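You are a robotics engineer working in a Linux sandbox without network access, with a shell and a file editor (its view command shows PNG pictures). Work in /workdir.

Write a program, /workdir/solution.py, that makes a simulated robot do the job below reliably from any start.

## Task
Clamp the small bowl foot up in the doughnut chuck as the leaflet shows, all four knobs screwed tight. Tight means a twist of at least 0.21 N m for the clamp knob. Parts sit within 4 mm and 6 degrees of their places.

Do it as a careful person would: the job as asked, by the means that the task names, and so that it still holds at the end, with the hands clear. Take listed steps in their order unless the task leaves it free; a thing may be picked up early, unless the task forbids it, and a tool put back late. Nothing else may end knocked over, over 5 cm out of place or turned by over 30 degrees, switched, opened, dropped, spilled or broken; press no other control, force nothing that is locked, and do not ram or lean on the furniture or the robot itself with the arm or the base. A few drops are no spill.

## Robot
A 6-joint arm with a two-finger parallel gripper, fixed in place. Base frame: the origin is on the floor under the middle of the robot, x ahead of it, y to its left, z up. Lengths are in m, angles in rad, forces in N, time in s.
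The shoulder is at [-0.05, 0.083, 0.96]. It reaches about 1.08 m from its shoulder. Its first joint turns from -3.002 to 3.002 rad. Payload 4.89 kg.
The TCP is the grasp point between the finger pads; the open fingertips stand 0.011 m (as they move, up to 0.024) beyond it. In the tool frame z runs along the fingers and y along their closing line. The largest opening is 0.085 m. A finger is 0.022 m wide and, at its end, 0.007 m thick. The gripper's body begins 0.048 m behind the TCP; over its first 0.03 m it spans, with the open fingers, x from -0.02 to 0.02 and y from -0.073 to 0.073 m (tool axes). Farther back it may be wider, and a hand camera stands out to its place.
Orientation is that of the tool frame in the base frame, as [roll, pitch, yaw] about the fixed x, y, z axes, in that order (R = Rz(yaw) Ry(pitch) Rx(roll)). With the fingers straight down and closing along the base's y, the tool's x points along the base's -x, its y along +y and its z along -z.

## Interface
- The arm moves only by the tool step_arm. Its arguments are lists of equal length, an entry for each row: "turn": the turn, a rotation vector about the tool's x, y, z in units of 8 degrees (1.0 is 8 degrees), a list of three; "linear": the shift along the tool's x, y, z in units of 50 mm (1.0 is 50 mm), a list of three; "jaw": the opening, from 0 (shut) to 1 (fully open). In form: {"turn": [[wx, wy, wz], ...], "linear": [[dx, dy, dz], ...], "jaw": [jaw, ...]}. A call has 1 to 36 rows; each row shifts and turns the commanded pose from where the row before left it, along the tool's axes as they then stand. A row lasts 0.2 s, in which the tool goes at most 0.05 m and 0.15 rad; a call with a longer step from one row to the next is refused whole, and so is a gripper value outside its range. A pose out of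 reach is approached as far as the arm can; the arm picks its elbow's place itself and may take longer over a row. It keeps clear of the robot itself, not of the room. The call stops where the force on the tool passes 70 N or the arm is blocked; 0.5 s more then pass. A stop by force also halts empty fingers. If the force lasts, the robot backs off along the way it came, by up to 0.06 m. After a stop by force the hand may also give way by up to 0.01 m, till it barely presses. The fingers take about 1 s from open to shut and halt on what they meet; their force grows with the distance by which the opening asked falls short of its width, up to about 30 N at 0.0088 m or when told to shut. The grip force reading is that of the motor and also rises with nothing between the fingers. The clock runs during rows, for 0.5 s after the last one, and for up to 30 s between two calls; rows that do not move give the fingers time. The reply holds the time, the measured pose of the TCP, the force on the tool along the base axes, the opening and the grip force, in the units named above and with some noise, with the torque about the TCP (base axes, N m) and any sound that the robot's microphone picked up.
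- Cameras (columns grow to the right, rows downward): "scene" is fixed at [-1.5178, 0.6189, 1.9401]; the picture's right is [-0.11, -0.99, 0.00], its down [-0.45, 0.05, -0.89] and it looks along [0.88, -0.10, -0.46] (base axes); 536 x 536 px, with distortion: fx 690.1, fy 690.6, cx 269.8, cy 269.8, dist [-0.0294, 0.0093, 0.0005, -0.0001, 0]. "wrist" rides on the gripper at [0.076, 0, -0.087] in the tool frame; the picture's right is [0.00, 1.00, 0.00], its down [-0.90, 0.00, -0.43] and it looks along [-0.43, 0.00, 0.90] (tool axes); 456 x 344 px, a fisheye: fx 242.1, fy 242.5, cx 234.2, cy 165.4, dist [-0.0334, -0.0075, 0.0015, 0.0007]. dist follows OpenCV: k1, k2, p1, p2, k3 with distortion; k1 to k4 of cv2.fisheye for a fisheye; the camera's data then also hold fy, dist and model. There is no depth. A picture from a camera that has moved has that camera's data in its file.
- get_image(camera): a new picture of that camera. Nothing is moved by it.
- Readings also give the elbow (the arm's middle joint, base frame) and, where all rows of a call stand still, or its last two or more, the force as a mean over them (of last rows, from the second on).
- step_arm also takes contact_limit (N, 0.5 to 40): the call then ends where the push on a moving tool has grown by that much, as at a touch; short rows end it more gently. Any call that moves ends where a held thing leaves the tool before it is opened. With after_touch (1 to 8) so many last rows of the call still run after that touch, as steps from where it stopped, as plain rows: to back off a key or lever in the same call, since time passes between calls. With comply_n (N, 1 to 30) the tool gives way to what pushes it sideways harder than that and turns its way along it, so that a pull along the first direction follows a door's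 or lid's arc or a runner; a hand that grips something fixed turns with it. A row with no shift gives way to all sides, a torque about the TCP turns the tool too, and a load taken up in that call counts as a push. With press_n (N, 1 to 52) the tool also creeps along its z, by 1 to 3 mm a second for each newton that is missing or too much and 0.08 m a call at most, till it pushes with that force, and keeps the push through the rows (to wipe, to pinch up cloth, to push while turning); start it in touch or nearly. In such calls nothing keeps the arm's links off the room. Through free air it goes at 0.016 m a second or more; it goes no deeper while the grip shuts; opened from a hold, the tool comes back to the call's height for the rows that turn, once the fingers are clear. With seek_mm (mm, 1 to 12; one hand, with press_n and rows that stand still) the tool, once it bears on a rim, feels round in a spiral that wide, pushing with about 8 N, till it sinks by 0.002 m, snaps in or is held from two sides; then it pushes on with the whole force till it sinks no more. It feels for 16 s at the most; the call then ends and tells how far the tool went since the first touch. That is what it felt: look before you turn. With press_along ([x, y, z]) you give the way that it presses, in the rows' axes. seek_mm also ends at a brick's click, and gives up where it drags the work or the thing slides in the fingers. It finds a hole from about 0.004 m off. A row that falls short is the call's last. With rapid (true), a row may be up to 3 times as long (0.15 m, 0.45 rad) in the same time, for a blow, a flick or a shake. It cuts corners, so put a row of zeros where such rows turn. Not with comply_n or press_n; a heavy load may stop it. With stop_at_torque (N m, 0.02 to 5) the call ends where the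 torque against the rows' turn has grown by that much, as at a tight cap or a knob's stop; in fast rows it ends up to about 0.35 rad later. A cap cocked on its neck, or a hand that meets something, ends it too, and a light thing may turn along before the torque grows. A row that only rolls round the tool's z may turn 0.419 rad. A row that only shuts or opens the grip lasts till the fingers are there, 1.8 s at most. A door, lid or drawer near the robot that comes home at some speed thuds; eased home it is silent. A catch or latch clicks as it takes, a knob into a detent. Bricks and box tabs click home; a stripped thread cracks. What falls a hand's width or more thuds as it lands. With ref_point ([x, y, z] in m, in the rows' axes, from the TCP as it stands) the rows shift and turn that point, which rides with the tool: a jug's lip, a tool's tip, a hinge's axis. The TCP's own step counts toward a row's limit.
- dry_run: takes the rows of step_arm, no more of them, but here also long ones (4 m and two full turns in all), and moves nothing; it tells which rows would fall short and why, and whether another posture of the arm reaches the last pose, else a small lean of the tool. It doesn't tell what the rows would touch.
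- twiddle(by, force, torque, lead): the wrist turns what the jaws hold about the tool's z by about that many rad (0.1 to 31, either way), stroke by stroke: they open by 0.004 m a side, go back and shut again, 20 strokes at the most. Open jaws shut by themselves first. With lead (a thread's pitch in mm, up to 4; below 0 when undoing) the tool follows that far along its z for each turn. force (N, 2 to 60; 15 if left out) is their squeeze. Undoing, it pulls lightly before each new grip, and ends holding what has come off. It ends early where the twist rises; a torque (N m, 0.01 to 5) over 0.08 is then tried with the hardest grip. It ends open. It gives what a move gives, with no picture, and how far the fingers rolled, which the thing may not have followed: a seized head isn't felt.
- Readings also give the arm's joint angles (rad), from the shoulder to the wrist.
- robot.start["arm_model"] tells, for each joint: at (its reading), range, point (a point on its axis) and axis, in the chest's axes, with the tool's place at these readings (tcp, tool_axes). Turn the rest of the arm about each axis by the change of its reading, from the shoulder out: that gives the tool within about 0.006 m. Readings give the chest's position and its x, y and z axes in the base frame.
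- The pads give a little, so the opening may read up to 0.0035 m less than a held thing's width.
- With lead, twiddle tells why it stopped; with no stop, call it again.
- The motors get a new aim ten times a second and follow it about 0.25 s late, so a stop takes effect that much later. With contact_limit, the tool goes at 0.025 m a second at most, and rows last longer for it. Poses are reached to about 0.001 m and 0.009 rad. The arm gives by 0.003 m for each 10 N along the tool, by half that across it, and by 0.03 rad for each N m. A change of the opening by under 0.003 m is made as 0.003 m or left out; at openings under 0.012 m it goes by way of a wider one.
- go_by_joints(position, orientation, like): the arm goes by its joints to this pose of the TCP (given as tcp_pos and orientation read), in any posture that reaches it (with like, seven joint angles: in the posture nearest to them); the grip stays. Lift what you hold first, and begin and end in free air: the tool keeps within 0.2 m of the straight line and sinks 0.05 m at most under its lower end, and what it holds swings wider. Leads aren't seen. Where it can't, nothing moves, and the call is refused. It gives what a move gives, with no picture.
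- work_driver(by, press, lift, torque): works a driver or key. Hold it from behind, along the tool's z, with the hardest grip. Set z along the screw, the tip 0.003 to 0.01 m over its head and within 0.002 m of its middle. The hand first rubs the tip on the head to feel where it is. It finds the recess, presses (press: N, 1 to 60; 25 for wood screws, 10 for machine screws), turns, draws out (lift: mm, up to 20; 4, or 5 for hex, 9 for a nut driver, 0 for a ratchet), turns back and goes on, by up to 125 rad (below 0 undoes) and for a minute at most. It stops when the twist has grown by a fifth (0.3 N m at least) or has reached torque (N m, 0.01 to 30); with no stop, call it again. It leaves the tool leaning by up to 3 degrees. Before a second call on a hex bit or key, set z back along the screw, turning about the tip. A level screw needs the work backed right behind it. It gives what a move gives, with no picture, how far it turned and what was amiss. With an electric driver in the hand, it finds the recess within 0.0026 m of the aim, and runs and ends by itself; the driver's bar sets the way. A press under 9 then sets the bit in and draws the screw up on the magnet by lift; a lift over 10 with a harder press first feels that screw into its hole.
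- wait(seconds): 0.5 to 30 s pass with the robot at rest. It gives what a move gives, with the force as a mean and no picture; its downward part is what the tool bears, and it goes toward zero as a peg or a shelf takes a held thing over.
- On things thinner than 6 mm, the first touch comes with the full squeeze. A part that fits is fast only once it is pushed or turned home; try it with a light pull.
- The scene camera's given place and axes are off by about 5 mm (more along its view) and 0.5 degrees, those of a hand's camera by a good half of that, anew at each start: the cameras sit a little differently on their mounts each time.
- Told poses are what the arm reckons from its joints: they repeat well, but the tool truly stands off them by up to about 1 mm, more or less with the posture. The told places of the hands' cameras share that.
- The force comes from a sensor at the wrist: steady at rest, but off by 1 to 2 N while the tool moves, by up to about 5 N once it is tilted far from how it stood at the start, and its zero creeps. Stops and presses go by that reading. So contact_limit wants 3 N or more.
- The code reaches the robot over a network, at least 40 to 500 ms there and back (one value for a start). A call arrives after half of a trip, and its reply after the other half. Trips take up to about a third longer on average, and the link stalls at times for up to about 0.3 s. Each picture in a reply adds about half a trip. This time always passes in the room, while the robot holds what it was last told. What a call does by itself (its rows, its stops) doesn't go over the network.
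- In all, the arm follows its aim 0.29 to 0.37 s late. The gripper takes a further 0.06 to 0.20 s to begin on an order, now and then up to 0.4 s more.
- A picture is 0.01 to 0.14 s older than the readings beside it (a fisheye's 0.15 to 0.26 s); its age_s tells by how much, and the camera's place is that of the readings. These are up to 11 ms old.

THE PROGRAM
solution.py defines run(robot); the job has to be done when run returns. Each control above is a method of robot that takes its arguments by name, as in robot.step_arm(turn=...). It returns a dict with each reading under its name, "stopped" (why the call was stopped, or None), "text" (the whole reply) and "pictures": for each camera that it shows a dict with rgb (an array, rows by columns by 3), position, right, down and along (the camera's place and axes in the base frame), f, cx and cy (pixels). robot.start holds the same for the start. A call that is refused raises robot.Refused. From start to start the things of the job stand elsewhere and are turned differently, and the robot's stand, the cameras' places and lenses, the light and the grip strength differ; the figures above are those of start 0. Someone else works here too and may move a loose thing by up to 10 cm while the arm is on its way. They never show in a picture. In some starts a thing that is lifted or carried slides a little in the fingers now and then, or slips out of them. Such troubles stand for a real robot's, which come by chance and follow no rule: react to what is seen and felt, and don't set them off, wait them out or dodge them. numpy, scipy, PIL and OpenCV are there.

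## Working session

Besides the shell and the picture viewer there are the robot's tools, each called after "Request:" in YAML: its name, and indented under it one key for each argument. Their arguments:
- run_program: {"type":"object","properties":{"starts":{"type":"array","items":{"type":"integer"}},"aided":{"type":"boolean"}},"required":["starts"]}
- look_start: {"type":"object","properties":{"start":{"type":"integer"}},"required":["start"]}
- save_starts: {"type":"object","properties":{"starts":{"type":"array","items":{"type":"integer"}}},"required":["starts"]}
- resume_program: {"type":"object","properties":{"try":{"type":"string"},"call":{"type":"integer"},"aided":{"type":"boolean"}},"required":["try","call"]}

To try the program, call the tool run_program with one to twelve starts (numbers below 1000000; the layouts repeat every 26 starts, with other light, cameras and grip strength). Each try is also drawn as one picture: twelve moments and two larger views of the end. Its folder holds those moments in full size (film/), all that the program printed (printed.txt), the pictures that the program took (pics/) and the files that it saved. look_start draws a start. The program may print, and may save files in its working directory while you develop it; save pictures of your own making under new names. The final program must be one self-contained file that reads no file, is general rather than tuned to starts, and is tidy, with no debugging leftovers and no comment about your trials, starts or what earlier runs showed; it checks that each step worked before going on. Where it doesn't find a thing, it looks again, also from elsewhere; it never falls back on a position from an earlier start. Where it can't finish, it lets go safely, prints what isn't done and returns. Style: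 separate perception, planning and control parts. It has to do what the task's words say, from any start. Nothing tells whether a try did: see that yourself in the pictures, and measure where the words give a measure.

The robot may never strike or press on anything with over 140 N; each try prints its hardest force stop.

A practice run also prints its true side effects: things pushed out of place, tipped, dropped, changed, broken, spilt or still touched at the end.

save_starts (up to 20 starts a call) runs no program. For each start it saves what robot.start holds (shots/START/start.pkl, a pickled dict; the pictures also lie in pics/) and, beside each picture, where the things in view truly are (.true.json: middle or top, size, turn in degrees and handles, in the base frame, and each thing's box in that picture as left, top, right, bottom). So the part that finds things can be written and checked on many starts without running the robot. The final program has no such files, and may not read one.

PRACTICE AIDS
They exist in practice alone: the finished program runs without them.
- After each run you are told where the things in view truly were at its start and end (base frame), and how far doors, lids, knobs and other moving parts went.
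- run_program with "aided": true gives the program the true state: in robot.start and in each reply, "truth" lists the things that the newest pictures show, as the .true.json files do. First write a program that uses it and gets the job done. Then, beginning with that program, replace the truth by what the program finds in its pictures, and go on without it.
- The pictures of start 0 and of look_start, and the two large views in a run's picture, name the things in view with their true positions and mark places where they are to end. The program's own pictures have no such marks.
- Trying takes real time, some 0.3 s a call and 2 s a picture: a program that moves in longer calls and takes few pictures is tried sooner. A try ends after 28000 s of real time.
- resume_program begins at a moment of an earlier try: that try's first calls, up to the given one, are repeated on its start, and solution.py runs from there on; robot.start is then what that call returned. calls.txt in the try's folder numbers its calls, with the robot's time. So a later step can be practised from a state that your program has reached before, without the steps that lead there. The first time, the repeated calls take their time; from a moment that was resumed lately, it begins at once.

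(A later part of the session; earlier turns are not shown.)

```bash
cd /workdir; grep -o '{"name": "[^"]*leaflet[^}]*}' shots/{7,11,14}/pics/000_scene.true.json; cat shots/*/pics/*.true.json | grep -o '"name": "[^"]*"' | sort | uniq -c
mkdir -p dev; cat > dev/lib0.py <<'EOF'
import numpy as np, cv2, pickle, time
from scipy.spatial.transform import Rotation as Rot
U=np.radians(8)
def rmat(o): return Rot.from_euler('xyz',o).as_matrix()
def down(yaw):
    # tool x points along -(cos yaw, sin yaw): the camera looks toward yaw
    c,s=np.cos(yaw),np.sin(yaw)
    return np.array([[-c,-s,0],[-s,c,0],[0,0,-1.]])
CAMP=np.array([0.076,0,-0.087]); CAMZ=np.array([-0.4296,0,0.903])
class Arm:
    def __init__(s,robot):
        s.r=robot; s.jaw=1.0; s.take(robot.start); s.n=0; s.shots=[]
    def take(s,d):
        s.d=d; s.p=np.array(d['tcp_pos']); s.R=rmat(d['orientation']); return d
    def rows(s,p,R,step=0.045,astep=0.14):
        dp=np.array(p)-s.p; rv=Rot.from_matrix(s.R.T@R).as_rotvec()
        n=int(max(1,np.ceil(np.linalg.norm(dp)/step),np.ceil(np.linalg.norm(rv)/astep)))
        T=[];L=[];Rc=s.R.copy()
        for i in range(n):
            L.append((Rc.T@dp/n/0.05).tolist());T.append((rv/n/U).tolist());Rc=Rc@Rot.from_rotvec(rv/n).as_matrix()
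        return T,L
    def move(s,p,R=None,jaw=None,step=0.045,astep=0.14,**k):
        if R is None:R=s.R
        if jaw is not None:s.jaw=jaw
        T,L=s.rows(p,R,step,astep)
        for i in range(0,len(T),36):
            t,l=T[i:i+36],L[i:i+36]
            d=s.take(s.r.step_arm(turn=t,linear=l,jaw=[s.jaw]*len(t),**k))
            if d['stopped']: print('STOPPED',d['stopped']);break
        return d
    def grip(s,jaw):
        s.jaw=jaw
        return s.take(s.r.step_arm(turn=[[0,0,0]],linear=[[0,0,0]],jaw=[jaw]))
    def shot(s,tag='',cam='wrist'):
        d=s.r.get_image(camera=cam); p=d['pictures'][cam]
        s.shots.append(dict(tag=tag,pic=p,tcp=s.p.copy(),R=s.R.copy(),truth=d.get('truth'),d={k:v for k,v in d.items() if k!='pictures'}))
        return p
    def save(s): pickle.dump(s.shots,open('shots.pkl','wb'))
    def look(s,target,dist,yaw,pitch,tag=''):
        # pitch: angle of the view from straight down
        a=np.array([np.cos(yaw)*np.sin(pitch),np.sin(yaw)*np.sin(pitch),-np.cos(pitch)])
        R=down(yaw)@Rot.from_rotvec([0,-(pitch-np.arcsin(0.4296)),0]).as_matrix()
        assert np.allclose(R@CAMZ,a,atol=1e-2),(R@CAMZ,a)
        p=np.array(target)-a*dist-R@CAMP
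        s.move(p,R); print(tag,'err',np.round(s.p-p,4),s.d['joint angles'])
        return s.shot(tag)
EOF
cat dev/lib0.py > solution.py; cat >> solution.py <<'EOF'
def run(robot):
    a=Arm(robot)
    print(robot.start.get('truth'))
    L=np.array([0.613,0.628,0.87]); yaw=np.radians(47)
    side=np.array([-np.sin(yaw),np.cos(yaw),0])
    a.look(L,0.42,yaw,np.radians(50),'far')
    print(a.d['text']); print(a.d.keys(), a.d['pictures'].keys())
    print(a.shots[-1]['d'])
    a.look(L+[0,0,.02],0.30,yaw,np.radians(55),'mid')
    a.save()
EOF
```

```text
shots/7/pics/000_scene.true.json:{"name": "doughnut chuck leaflet", "centre": [0.613, 0.628, 0.887], "size": [0.42, 0.121, 0.295], "yaw": -46.0, "tilt": 0, "foot_top_z": [0.74, 1.035], "box": [158, 176, 258, 301]}
shots/11/pics/000_scene.true.json:{"name": "doughnut chuck leaflet", "centre": [0.484, -0.623, 0.887], "size": [0.42, 0.121, 0.295], "yaw": -135.0, "tilt": 0, "foot_top_z": [0.74, 1.035], "box": [240, 176, 387, 284]}
shots/14/pics/000_scene.true.json:{"name": "doughnut chuck leaflet", "centre": [0.668, 0.586, 0.887], "size": [0.42, 0.121, 0.295], "yaw": -45.0, "tilt": 0, "foot_top_z": [0.74, 1.035], "box": [166, 172, 263, 296]}
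      4 "name": "brass spacer"
     52 "name": "centring block"
    206 "name": "clamp knob"
     52 "name": "clamp ring"
     52 "name": "cork collar"
      6 "name": "doughnut chuck leaflet"
      4 "name": "mill spring"
     52 "name": "rim pad"
      4 "name": "shaft guide"
     52 "name": "small tenoned bowl"
    208 "name": "stop sleeve"
```

Request:
run_program:
  starts: [7]
  aided: true

```text
start 7: the program ran to its end; ended at 4 s after 4 calls; force stops 0; side effects: none; picture: runs/004_start7/film.png
truly, at the start (base frame, m): centring block middle [0.646, 0.321, 0.76], turned 163.0 degrees; rim pad middle [0.327, 0.699, 0.744], turned 134.0 degrees; small tenoned bowl middle [0.527, 0.205, 0.77], turned 111.0 degrees; cork collar middle [0.236, 0.85, 0.744], turned -141.0 degrees; clamp ring middle [0.416, 0.513, 0.746], turned -36.0 degrees; stop sleeve middle [0.841, 0.264, 0.771], turned 54.0 degrees; stop sleeve middle [0.651, 0.168, 0.771], turned -46.0 degrees; stop sleeve middle [0.847, 0.443, 0.771], turned -151.0 degrees; stop sleeve middle [0.719, 0.116, 0.771], turned 46.0 degrees; clamp knob middle [0.257, 0.613, 0.749], turned 173.0 degrees; clamp knob middle [0.046, 0.708, 0.749], turned -29.0 degrees; clamp knob middle [0.277, 0.451, 0.749], turned -45.0 degrees; clamp knob middle [0.463, 0.318, 0.749], turned 53.0 degrees; doughnut chuck leaflet middle [0.613, 0.628, 0.887], turned -46.0 degrees
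truly, at the end (base frame, m): centring block middle [0.646, 0.321, 0.76], turned 163.0 degrees; rim pad middle [0.327, 0.699, 0.744], turned 134.0 degrees; small tenoned bowl middle [0.527, 0.205, 0.77], turned 111.0 degrees; cork collar middle [0.236, 0.85, 0.744], turned -141.0 degrees; clamp ring middle [0.416, 0.513, 0.746], turned -36.0 degrees; stop sleeve middle [0.841, 0.264, 0.771], turned 54.0 degrees; stop sleeve middle [0.651, 0.168, 0.771], turned -46.0 degrees; stop sleeve middle [0.847, 0.443, 0.771], turned -151.0 degrees; stop sleeve middle [0.719, 0.116, 0.771], turned 46.0 degrees; clamp knob middle [0.257, 0.613, 0.749], turned 173.0 degrees; clamp knob middle [0.046, 0.708, 0.749], turned -29.0 degrees; clamp knob middle [0.277, 0.451, 0.749], turned -45.0 degrees; clamp knob middle [0.463, 0.318, 0.749], turned 53.0 degrees; doughnut chuck leaflet middle [0.613, 0.628, 0.887], turned -46.0 degrees
est position: [-0.0001, -0.0, 0.96]
chest axes: [[1.0, 0.0, 0.0], [0.0, 1.0, 0.0], [0.0, 0.0, 1.0]]
dict_keys(['stopped', 'text', 'time_s', 'tcp_pos', 'orientation', 'ft_force', 'moment', 'finger_gap', 'gripper_force', 'joint angles', 'elbow', "joints allow a turn about the tool's z of", 'chest position', 'chest axes', 'truth', 'pictures']) dict_keys([])
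{'stopped': None, 'text': 'taken', 'taken': '', 'truth': [{'name': 'centring block', 'centre': [0.646, 0.321, 0.76], 'size': [0.096, 0.096, 0.04], 'yaw': 163.0, 'tilt': 0, 'foot_top_z': [0.74, 0.78]}, {'name': 'rim pad', 'centre': [0.327, 0.699, 0.744], 'size': [0.136, 0.136, 0.008], 'yaw': 134.0, 'tilt': 0, 'foot_top_z': [0.74, 0.748]}, {'name': 'small tenoned bowl', 'centre': [0.527, 0.205, 0.77], 'size': [0.112, 0.112, 0.06], 'yaw': 111.0, 'tilt': 0, 'foot_top_z': [0.74, 0.8]}, {'name': 'cork collar', 'centre': [0.236, 0.85, 0.744], 'size': [0.088, 0.088, 0.008], 'yaw': -141.0, 'tilt': 0, 'foot_top_z': [0.74, 0.748]}, {'name': 'clamp ring', 'centre': [0.416, 0.513, 0.746], 'size': [0.184, 0.184, 0.012], 'yaw': -36.0, 'tilt': 0, 'foot_top_z': [0.74, 0.752]}, {'name': 'stop sleeve', 'centre': [0.841, 0.264, 0.771], 'size': [0.019, 0.019, 0.062], 'yaw': 54.0, 'tilt': 0, 'foot_top_z': [0.74, 0.802]}, {'name': 'stop sleeve', 'centre': [0.651, 0.168, 0.771], 'size': [0.019, 0.019, 0.062], 'yaw': -46.0, 'tilt': 0, 'foot_top_z': [0.74, 0.802]}, {'name': 'stop sleeve', 'centre': [0.847, 0.443, 0.771], 'size': [0.019, 0.019, 0.062], 'yaw': -151.0, 'tilt': 0, 'foot_top_z': [0.74, 0.802]}, {'name': 'stop sleeve', 'centre': [0.719, 0.116, 0.771], 'size': [0.019, 0.019, 0.062], 'yaw': 46.0, 'tilt': 0, 'foot_top_z': [0.74, 0.802]}, {'name': 'clamp knob', 'centre': [0.257, 0.613, 0.749], 'size': [0.032, 0.032, 0.018], 'yaw': 173.0, 'tilt': 0, 'foot_top_z': [0.74, 0.758]}, {'name': 'clamp knob', 'centre': [0.046, 0.708, 0.749], 'size': [0.032, 0.032, 0.018], 'yaw': -29.0, 'tilt': 0, 'foot_top_z': [0.74, 0.758]}, {'name': 'clamp knob', 'centre': [0.277, 0.451, 0.749], 'size': [0.032, 0.032, 0.018], 'yaw': -45.0, 'tilt': 0, 'foot_top_z': [0.74, 0.758]}, {'name': 'clamp knob', 'centre':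 [0.463, 0.318, 0.749], 'size': [0.032, 0.032, 0.018], 'yaw': 53.0, 'tilt': 0, 'foot_top_z': [0.74, 0.758]}, {'name': 'doughnut chuck leaflet', 'centre': [0.613, 0.628, 0.887], 'size': [0.42, 0.121, 0.295], 'yaw': -46.0, 'tilt': 0, 'foot_top_z': [0.74, 1.035]}]}
mid err [0.0007 0.0009 0.0007] [0.628, 0.309, 0.0, 1.737, 2.557, 1.473, -0.166]
```

```bash
cd /workdir; ls -R runs/004_start7; cut -c1-400 runs/004_start7/printed.txt; cat runs/004_start7/calls.txt | cut -c1-300; python3 -c "
import pickle,cv2
S=pickle.load(open('runs/004_start7/shots.pkl','rb'))
for s in S: cv2.imwrite('view/'+s['tag']+'.png',cv2.resize(s['pic']['rgb'][::-1,::-1,::-1],None,fx=3,fy=3,interpolation=cv2.INTER_CUBIC))
"
```

```text
runs/004_start7:
calls.txt
film
film.png
pics
printed.txt
shots.pkl
solution.py

runs/004_start7/film:
00_0s.png
01_0s.png
02_0s.png
03_0s.png
04_0s.png
05_0s.png
06_4s.png
07_4s.png
08_4s.png
09_4s.png
10_4s.png
11_4s.png

runs/004_start7/pics:
000_scene.json
000_scene.png
000_wrist.json
000_wrist.png
002_wrist.json
002_wrist.png
004_wrist.json
004_wrist.png
[{'name': 'centring block', 'centre': [0.646, 0.321, 0.76], 'size': [0.096, 0.096, 0.04], 'yaw': 163.0, 'tilt': 0, 'foot_top_z': [0.74, 0.78]}, {'name': 'rim pad', 'centre': [0.327, 0.699, 0.744], 'size': [0.136, 0.136, 0.008], 'yaw': 134.0, 'tilt': 0, 'foot_top_z': [0.74, 0.748]}, {'name': 'small tenoned bowl', 'centre': [0.527, 0.205, 0.77], 'size': [0.112, 0.112, 0.06], 'yaw': 111.0, 'tilt': 0,
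far err [ 0.0001 -0.0004 -0.0003] [0.607, 0.086, 0.0, 1.772, 2.271, 1.487, -0.195]
time_s: 2.1
tcp_pos: [0.4655, 0.4693, 1.0921]
orientation: [-3.138, 0.421, -2.32]
ft_force: [1.3, -0.2, 2.4]
moment: [-0.08, 0.28, 0.16]
finger_gap: 0.0853
gripper_force: 0.0
joint angles: [0.607, 0.086, 0.0, 1.772, 2.271, 1.487, -0.195]
elbow: [0.0861, 0.0259, 1.3831]
joints allow a turn about the tool's z of: [3.142, -2.793]
chest position: [-0.0001, -0.0, 0.96]
chest axes: [[1.0, 0.0, 0.0], [0.0, 1.0, 0.0], [0.0, 0.0, 1.0]]
dict_keys(['stopped', 'text', 'time_s', 'tcp_pos', 'orientation', 'ft_force', 'moment', 'finger_gap', 'gripper_force', 'joint angles', 'elbow', "joints allow a turn about the tool's z of", 'chest position', 'chest axes', 'truth', 'pictures']) dict_keys([])
{'stopped': None, 'text': 'taken', 'taken': '', 'truth': [{'name': 'centring block', 'centre': [0.646, 0.321, 0.76], 'size': [0.096, 0.096, 0.04], 'yaw': 163.0, 'tilt': 0, 'foot_top_z': [0.74, 0.78]}, {'name': 'rim pad', 'centre': [0.327, 0.699, 0.744], 'size': [0.136, 0.136, 0.008], 'yaw': 134.0, 'tilt': 0, 'foot_top_z': [0.74, 0.748]}, {'name': 'small tenoned bowl', 'centre': [0.527, 0.205, 0.77
mid err [0.0007 0.0009 0.0007] [0.628, 0.309, 0.0, 1.737, 2.557, 1.473, -0.166]
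1 2.1 s step_arm
2 2.2 s get_image
3 3.5 s step_arm
4 3.6 s get_image
```

View /workdir/view/mid.png

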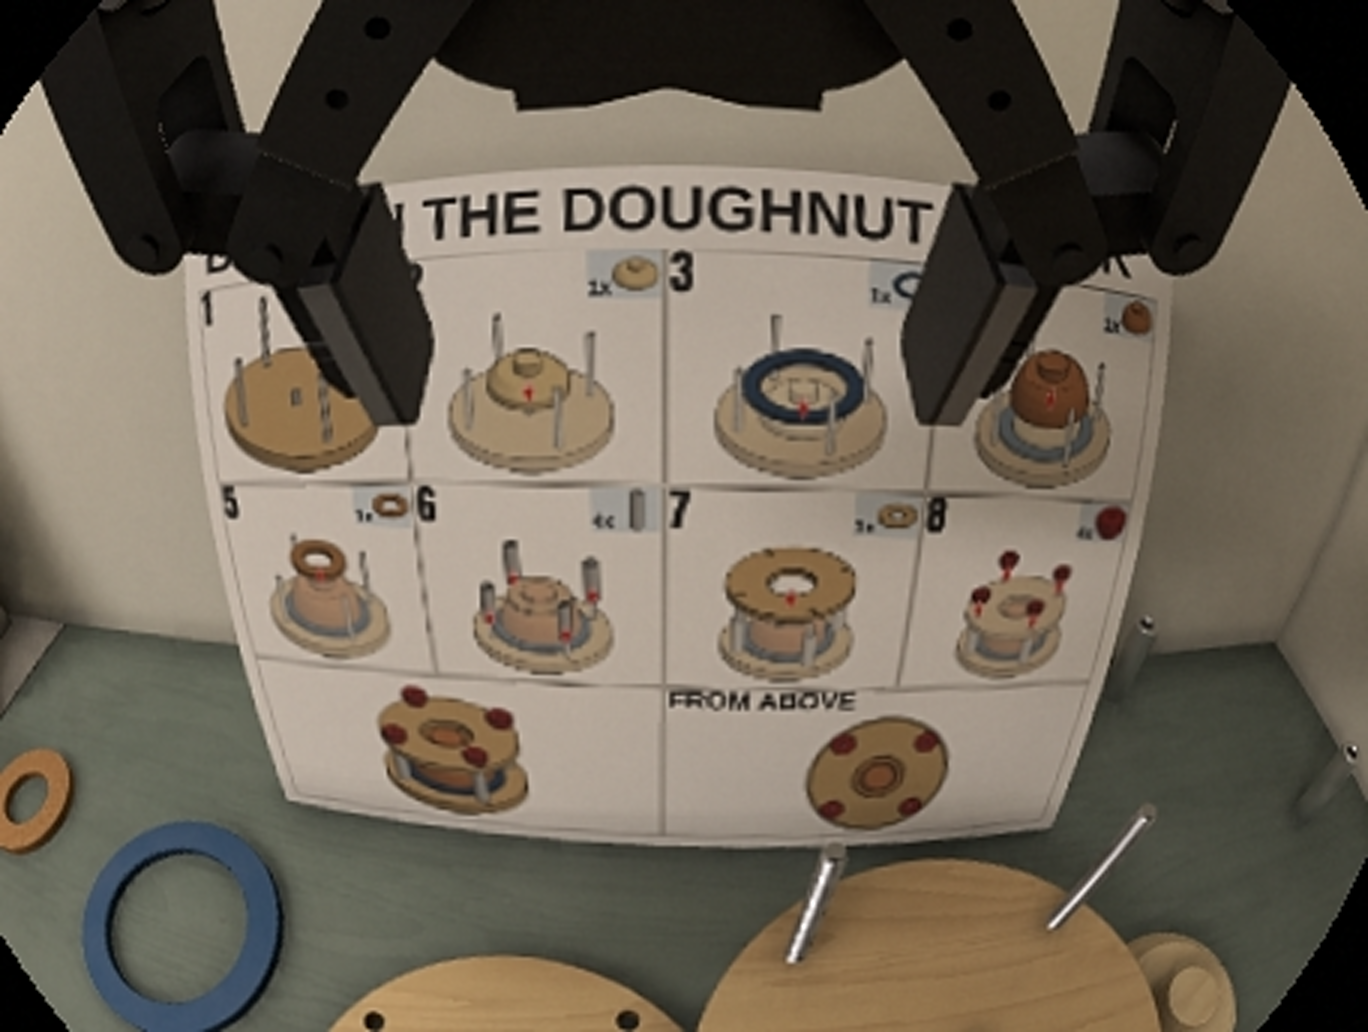

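```bash
cd /workdir; cat dev/lib0.py > solution.py; cat >> solution.py <<'EOF'
def run(robot):
    a=Arm(robot)
    L=np.array([0.613,0.628,0.887]); yaw=np.radians(44)
    side=np.array([-np.sin(yaw),np.cos(yaw),0]); fw=np.array([np.cos(yaw),np.sin(yaw),0])
    a.look(L,0.32,yaw,np.radians(55),'far')
    for i,(s,h) in enumerate([(0.1,0.07),(-0.1,0.07),(-0.1,-0.0),(0.1,0.0)]):
        a.look(L+s*side+np.array([0,0,h])+fw*h*0.3,0.185,yaw,np.radians(55),'leaf%d'%i)
    a.look(L,0.36,yaw,np.radians(45),'far2')
    B=np.array([0.56,0.39,0.78])
    a.look(B,0.30,yaw,np.radians(10),'base')
    a.look(B,0.28,yaw,np.radians(50),'base_side')
    a.look(B,0.33,yaw,np.radians(10),'base2')
    a.look([0.646,0.321,0.76],0.26,np.radians(0),np.radians(10),'block')
    a.look([0.527,0.205,0.77],0.22,np.radians(44),np.radians(10),'bowl')
    a.look([0.527,0.205,0.77],0.22,np.radians(44),np.radians(60),'bowl_side')
    a.look([0.651,0.168,0.78],0.22,np.radians(44),np.radians(10),'sleeve')
    a.look([0.651,0.168,0.78],0.2,np.radians(44),np.radians(55),'sleeve_side')
    a.look(B,0.35,yaw,np.radians(20),'base3')
    a.look([0.416,0.513,0.75],0.24,yaw,np.radians(10),'ring')
    a.look([0.277,0.451,0.75],0.16,yaw,np.radians(15),'knob')
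    a.look([0.277,0.451,0.75],0.16,yaw,np.radians(55),'knob_side')
    a.look([0.327,0.699,0.75],0.24,yaw,np.radians(10),'pad')
    a.look([0.236,0.85,0.75],0.24,yaw,np.radians(15),'collar')
    a.shot('scene','scene')
    a.save()
EOF
```

```text
(no output)
```

Request:
run_program:
  starts: [7]

```text
start 7: the program ran to its end; ended at 45 s after 41 calls; force stops 0; side effects: none; picture: runs/005_start7/film.png
truly, at the start (base frame, m): centring block middle [0.646, 0.321, 0.76], turned 163.0 degrees; rim pad middle [0.327, 0.699, 0.744], turned 134.0 degrees; small tenoned bowl middle [0.527, 0.205, 0.77], turned 111.0 degrees; cork collar middle [0.236, 0.85, 0.744], turned -141.0 degrees; clamp ring middle [0.416, 0.513, 0.746], turned -36.0 degrees; stop sleeve middle [0.841, 0.264, 0.771], turned 54.0 degrees; stop sleeve middle [0.651, 0.168, 0.771], turned -46.0 degrees; stop sleeve middle [0.847, 0.443, 0.771], turned -151.0 degrees; stop sleeve middle [0.719, 0.116, 0.771], turned 46.0 degrees; clamp knob middle [0.257, 0.613, 0.749], turned 173.0 degrees; clamp knob middle [0.046, 0.708, 0.749], turned -29.0 degrees; clamp knob middle [0.277, 0.451, 0.749], turned -45.0 degrees; clamp knob middle [0.463, 0.318, 0.749], turned 53.0 degrees; doughnut chuck leaflet middle [0.613, 0.628, 0.887], turned -46.0 degrees
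truly, at the end (base frame, m): rim pad middle [0.327, 0.699, 0.744], turned 134.0 degrees; cork collar middle [0.236, 0.85, 0.744], turned -141.0 degrees; clamp ring middle [0.416, 0.513, 0.746], turned -36.0 degrees; stop sleeve middle [0.651, 0.168, 0.771], turned -46.0 degrees; stop sleeve middle [0.719, 0.116, 0.771], turned 46.0 degrees; clamp knob middle [0.257, 0.613, 0.749], turned 173.0 degrees; clamp knob middle [0.046, 0.708, 0.749], turned -29.0 degrees; clamp knob middle [0.277, 0.451, 0.749], turned -45.0 degrees; clamp knob middle [0.463, 0.318, 0.749], turned 53.0 degrees; mill barrel middle [0.144, 0.903, 0.775], turned -45.0 degrees; brass spacer middle [0.062, 0.864, 0.744], turned -45.0 degrees; shaft guide middle [0.055, 0.786, 0.744], turned -45.0 degrees; drive disc middle [0.034, 0.928, 0.744], turned -45.0 degrees; mill spring middle [-0.008, 0.808, 0.748], turned -45.0 degrees; ring burr middle [-0.04, 0.861, 0.749], turned -45.0 degrees; pepper mill leaflet middle [0.099, 1.149, 0.887], turned -45.0 degrees
far err [ 0.0001 -0.0002  0.    ] [0.648, 0.267, 0.0, 1.768, 2.545, 1.511, -0.105]
leaf0 err [-0.0003  0.0006  0.0001] [0.817, 0.606, 0.0, 1.285, 2.403, 1.593, 0.044]
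leaf1 err [ 0.0003 -0.0004  0.0003] [0.525, 0.557, 0.0, 1.363, 2.426, 1.45, -0.213]
leaf2 err [ 0.0001 -0.0001  0.0004] [0.518, 0.579, 0.0, 1.524, 2.615, 1.447, -0.22]
leaf3 err [0.0019 0.0005 0.0001] [0.817, 0.63, 0.0, 1.436, 2.573, 1.595, 0.047]
far2 err [-0.0018  0.0001 -0.0016] [0.658, 0.264, 0.0, 1.546, 2.154, 1.534, -0.101]
base err [0.0007 0.0007 0.0008] [0.48, 0.515, 0.0, 1.311, 1.564, 1.649, -0.284]
base_side err [-0.0002  0.0003  0.0006] [0.295, 0.106, 0.0, 2.286, 2.782, 1.386, -0.428]
base2 err [-0.0007  0.0005  0.0003] [0.478, 0.483, 0.0, 1.283, 1.504, 1.649, -0.279]
block err [0.0013 0.0003 0.    ] [0.269, 0.635, 0.0, 1.278, 1.655, 1.496, 0.255]
bowl err [-0.0007 -0.0009  0.0003] [0.227, 0.346, 0.0, 1.824, 1.939, 1.709, -0.525]
bowl_side err [0.0002 0.0004 0.0003] [-0.26, 0.115, 0.0, 2.651, 3.112, 1.066, -0.941]
sleeve err [ 0.     -0.0002 -0.0017] [0.133, 0.552, 0.0, 1.487, 1.815, 1.73, -0.62]
sleeve_side err [ 0.0003 -0.0004  0.0007] [-0.19, 0.326, 0.0, 2.225, 2.864, 1.154, -0.89]
base3 err [ 0.0009 -0.0003 -0.0011] [0.431, 0.267, 0.0, 1.578, 1.759, 1.6, -0.326]
ring err [-0.0009 -0.0001 -0.0006] [0.752, 0.585, 0.0, 1.443, 1.758, 1.58, -0.017]
knob err [ 0.0007 -0.0012  0.0003] [0.84, 0.424, 0.0, 1.962, 2.203, 1.555, 0.068]
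knob_side err [ 0.0004  0.0003 -0.0004] [0.883, 0.422, 0.0, 2.501, 3.438, 1.625, 0.101]
pad err [-0.0002 -0.      0.    ] [1.004, 0.873, 0.0, 0.934, 1.545, 1.51, 0.229]
collar err [-0.      0.0003 -0.0007] [1.194, 1.276, 0.0, 0.159, 1.264, 1.501, 0.422]
```

```bash
cd /workdir; cat > dev/mont.py <<'EOF'
import pickle,cv2,sys,numpy as np
def mont(L,n,out,sc=2):
    L=[cv2.resize(x,None,fx=sc,fy=sc,interpolation=cv2.INTER_CUBIC) for x in L]
    while len(L)%n:L.append(np.zeros_like(L[0]))
    cv2.imwrite(out,np.vstack([np.hstack(L[i:i+n]) for i in range(0,len(L),n)])[...,::-1])
if __name__=='__main__':
    S={s['tag']:s for s in pickle.load(open(sys.argv[1]+'/shots.pkl','rb'))}
    mont([S[t]['pic']['rgb'][::-1,::-1] for t in sys.argv[4:]],int(sys.argv[3]),sys.argv[2])
EOF
python3 dev/mont.py runs/005_start7 view/a.png 2 leaf0 leaf1 leaf3 leaf2;python3 dev/mont.py runs/005_start7 view/b.png 2 base base_side block bowl_side; python3 dev/mont.py runs/005_start7 view/c.png 2 sleeve sleeve_side knob knob_side;python3 dev/mont.py runs/005_start7 view/d.png 2 ring pad collar bowl
```

```text
(no output)
```

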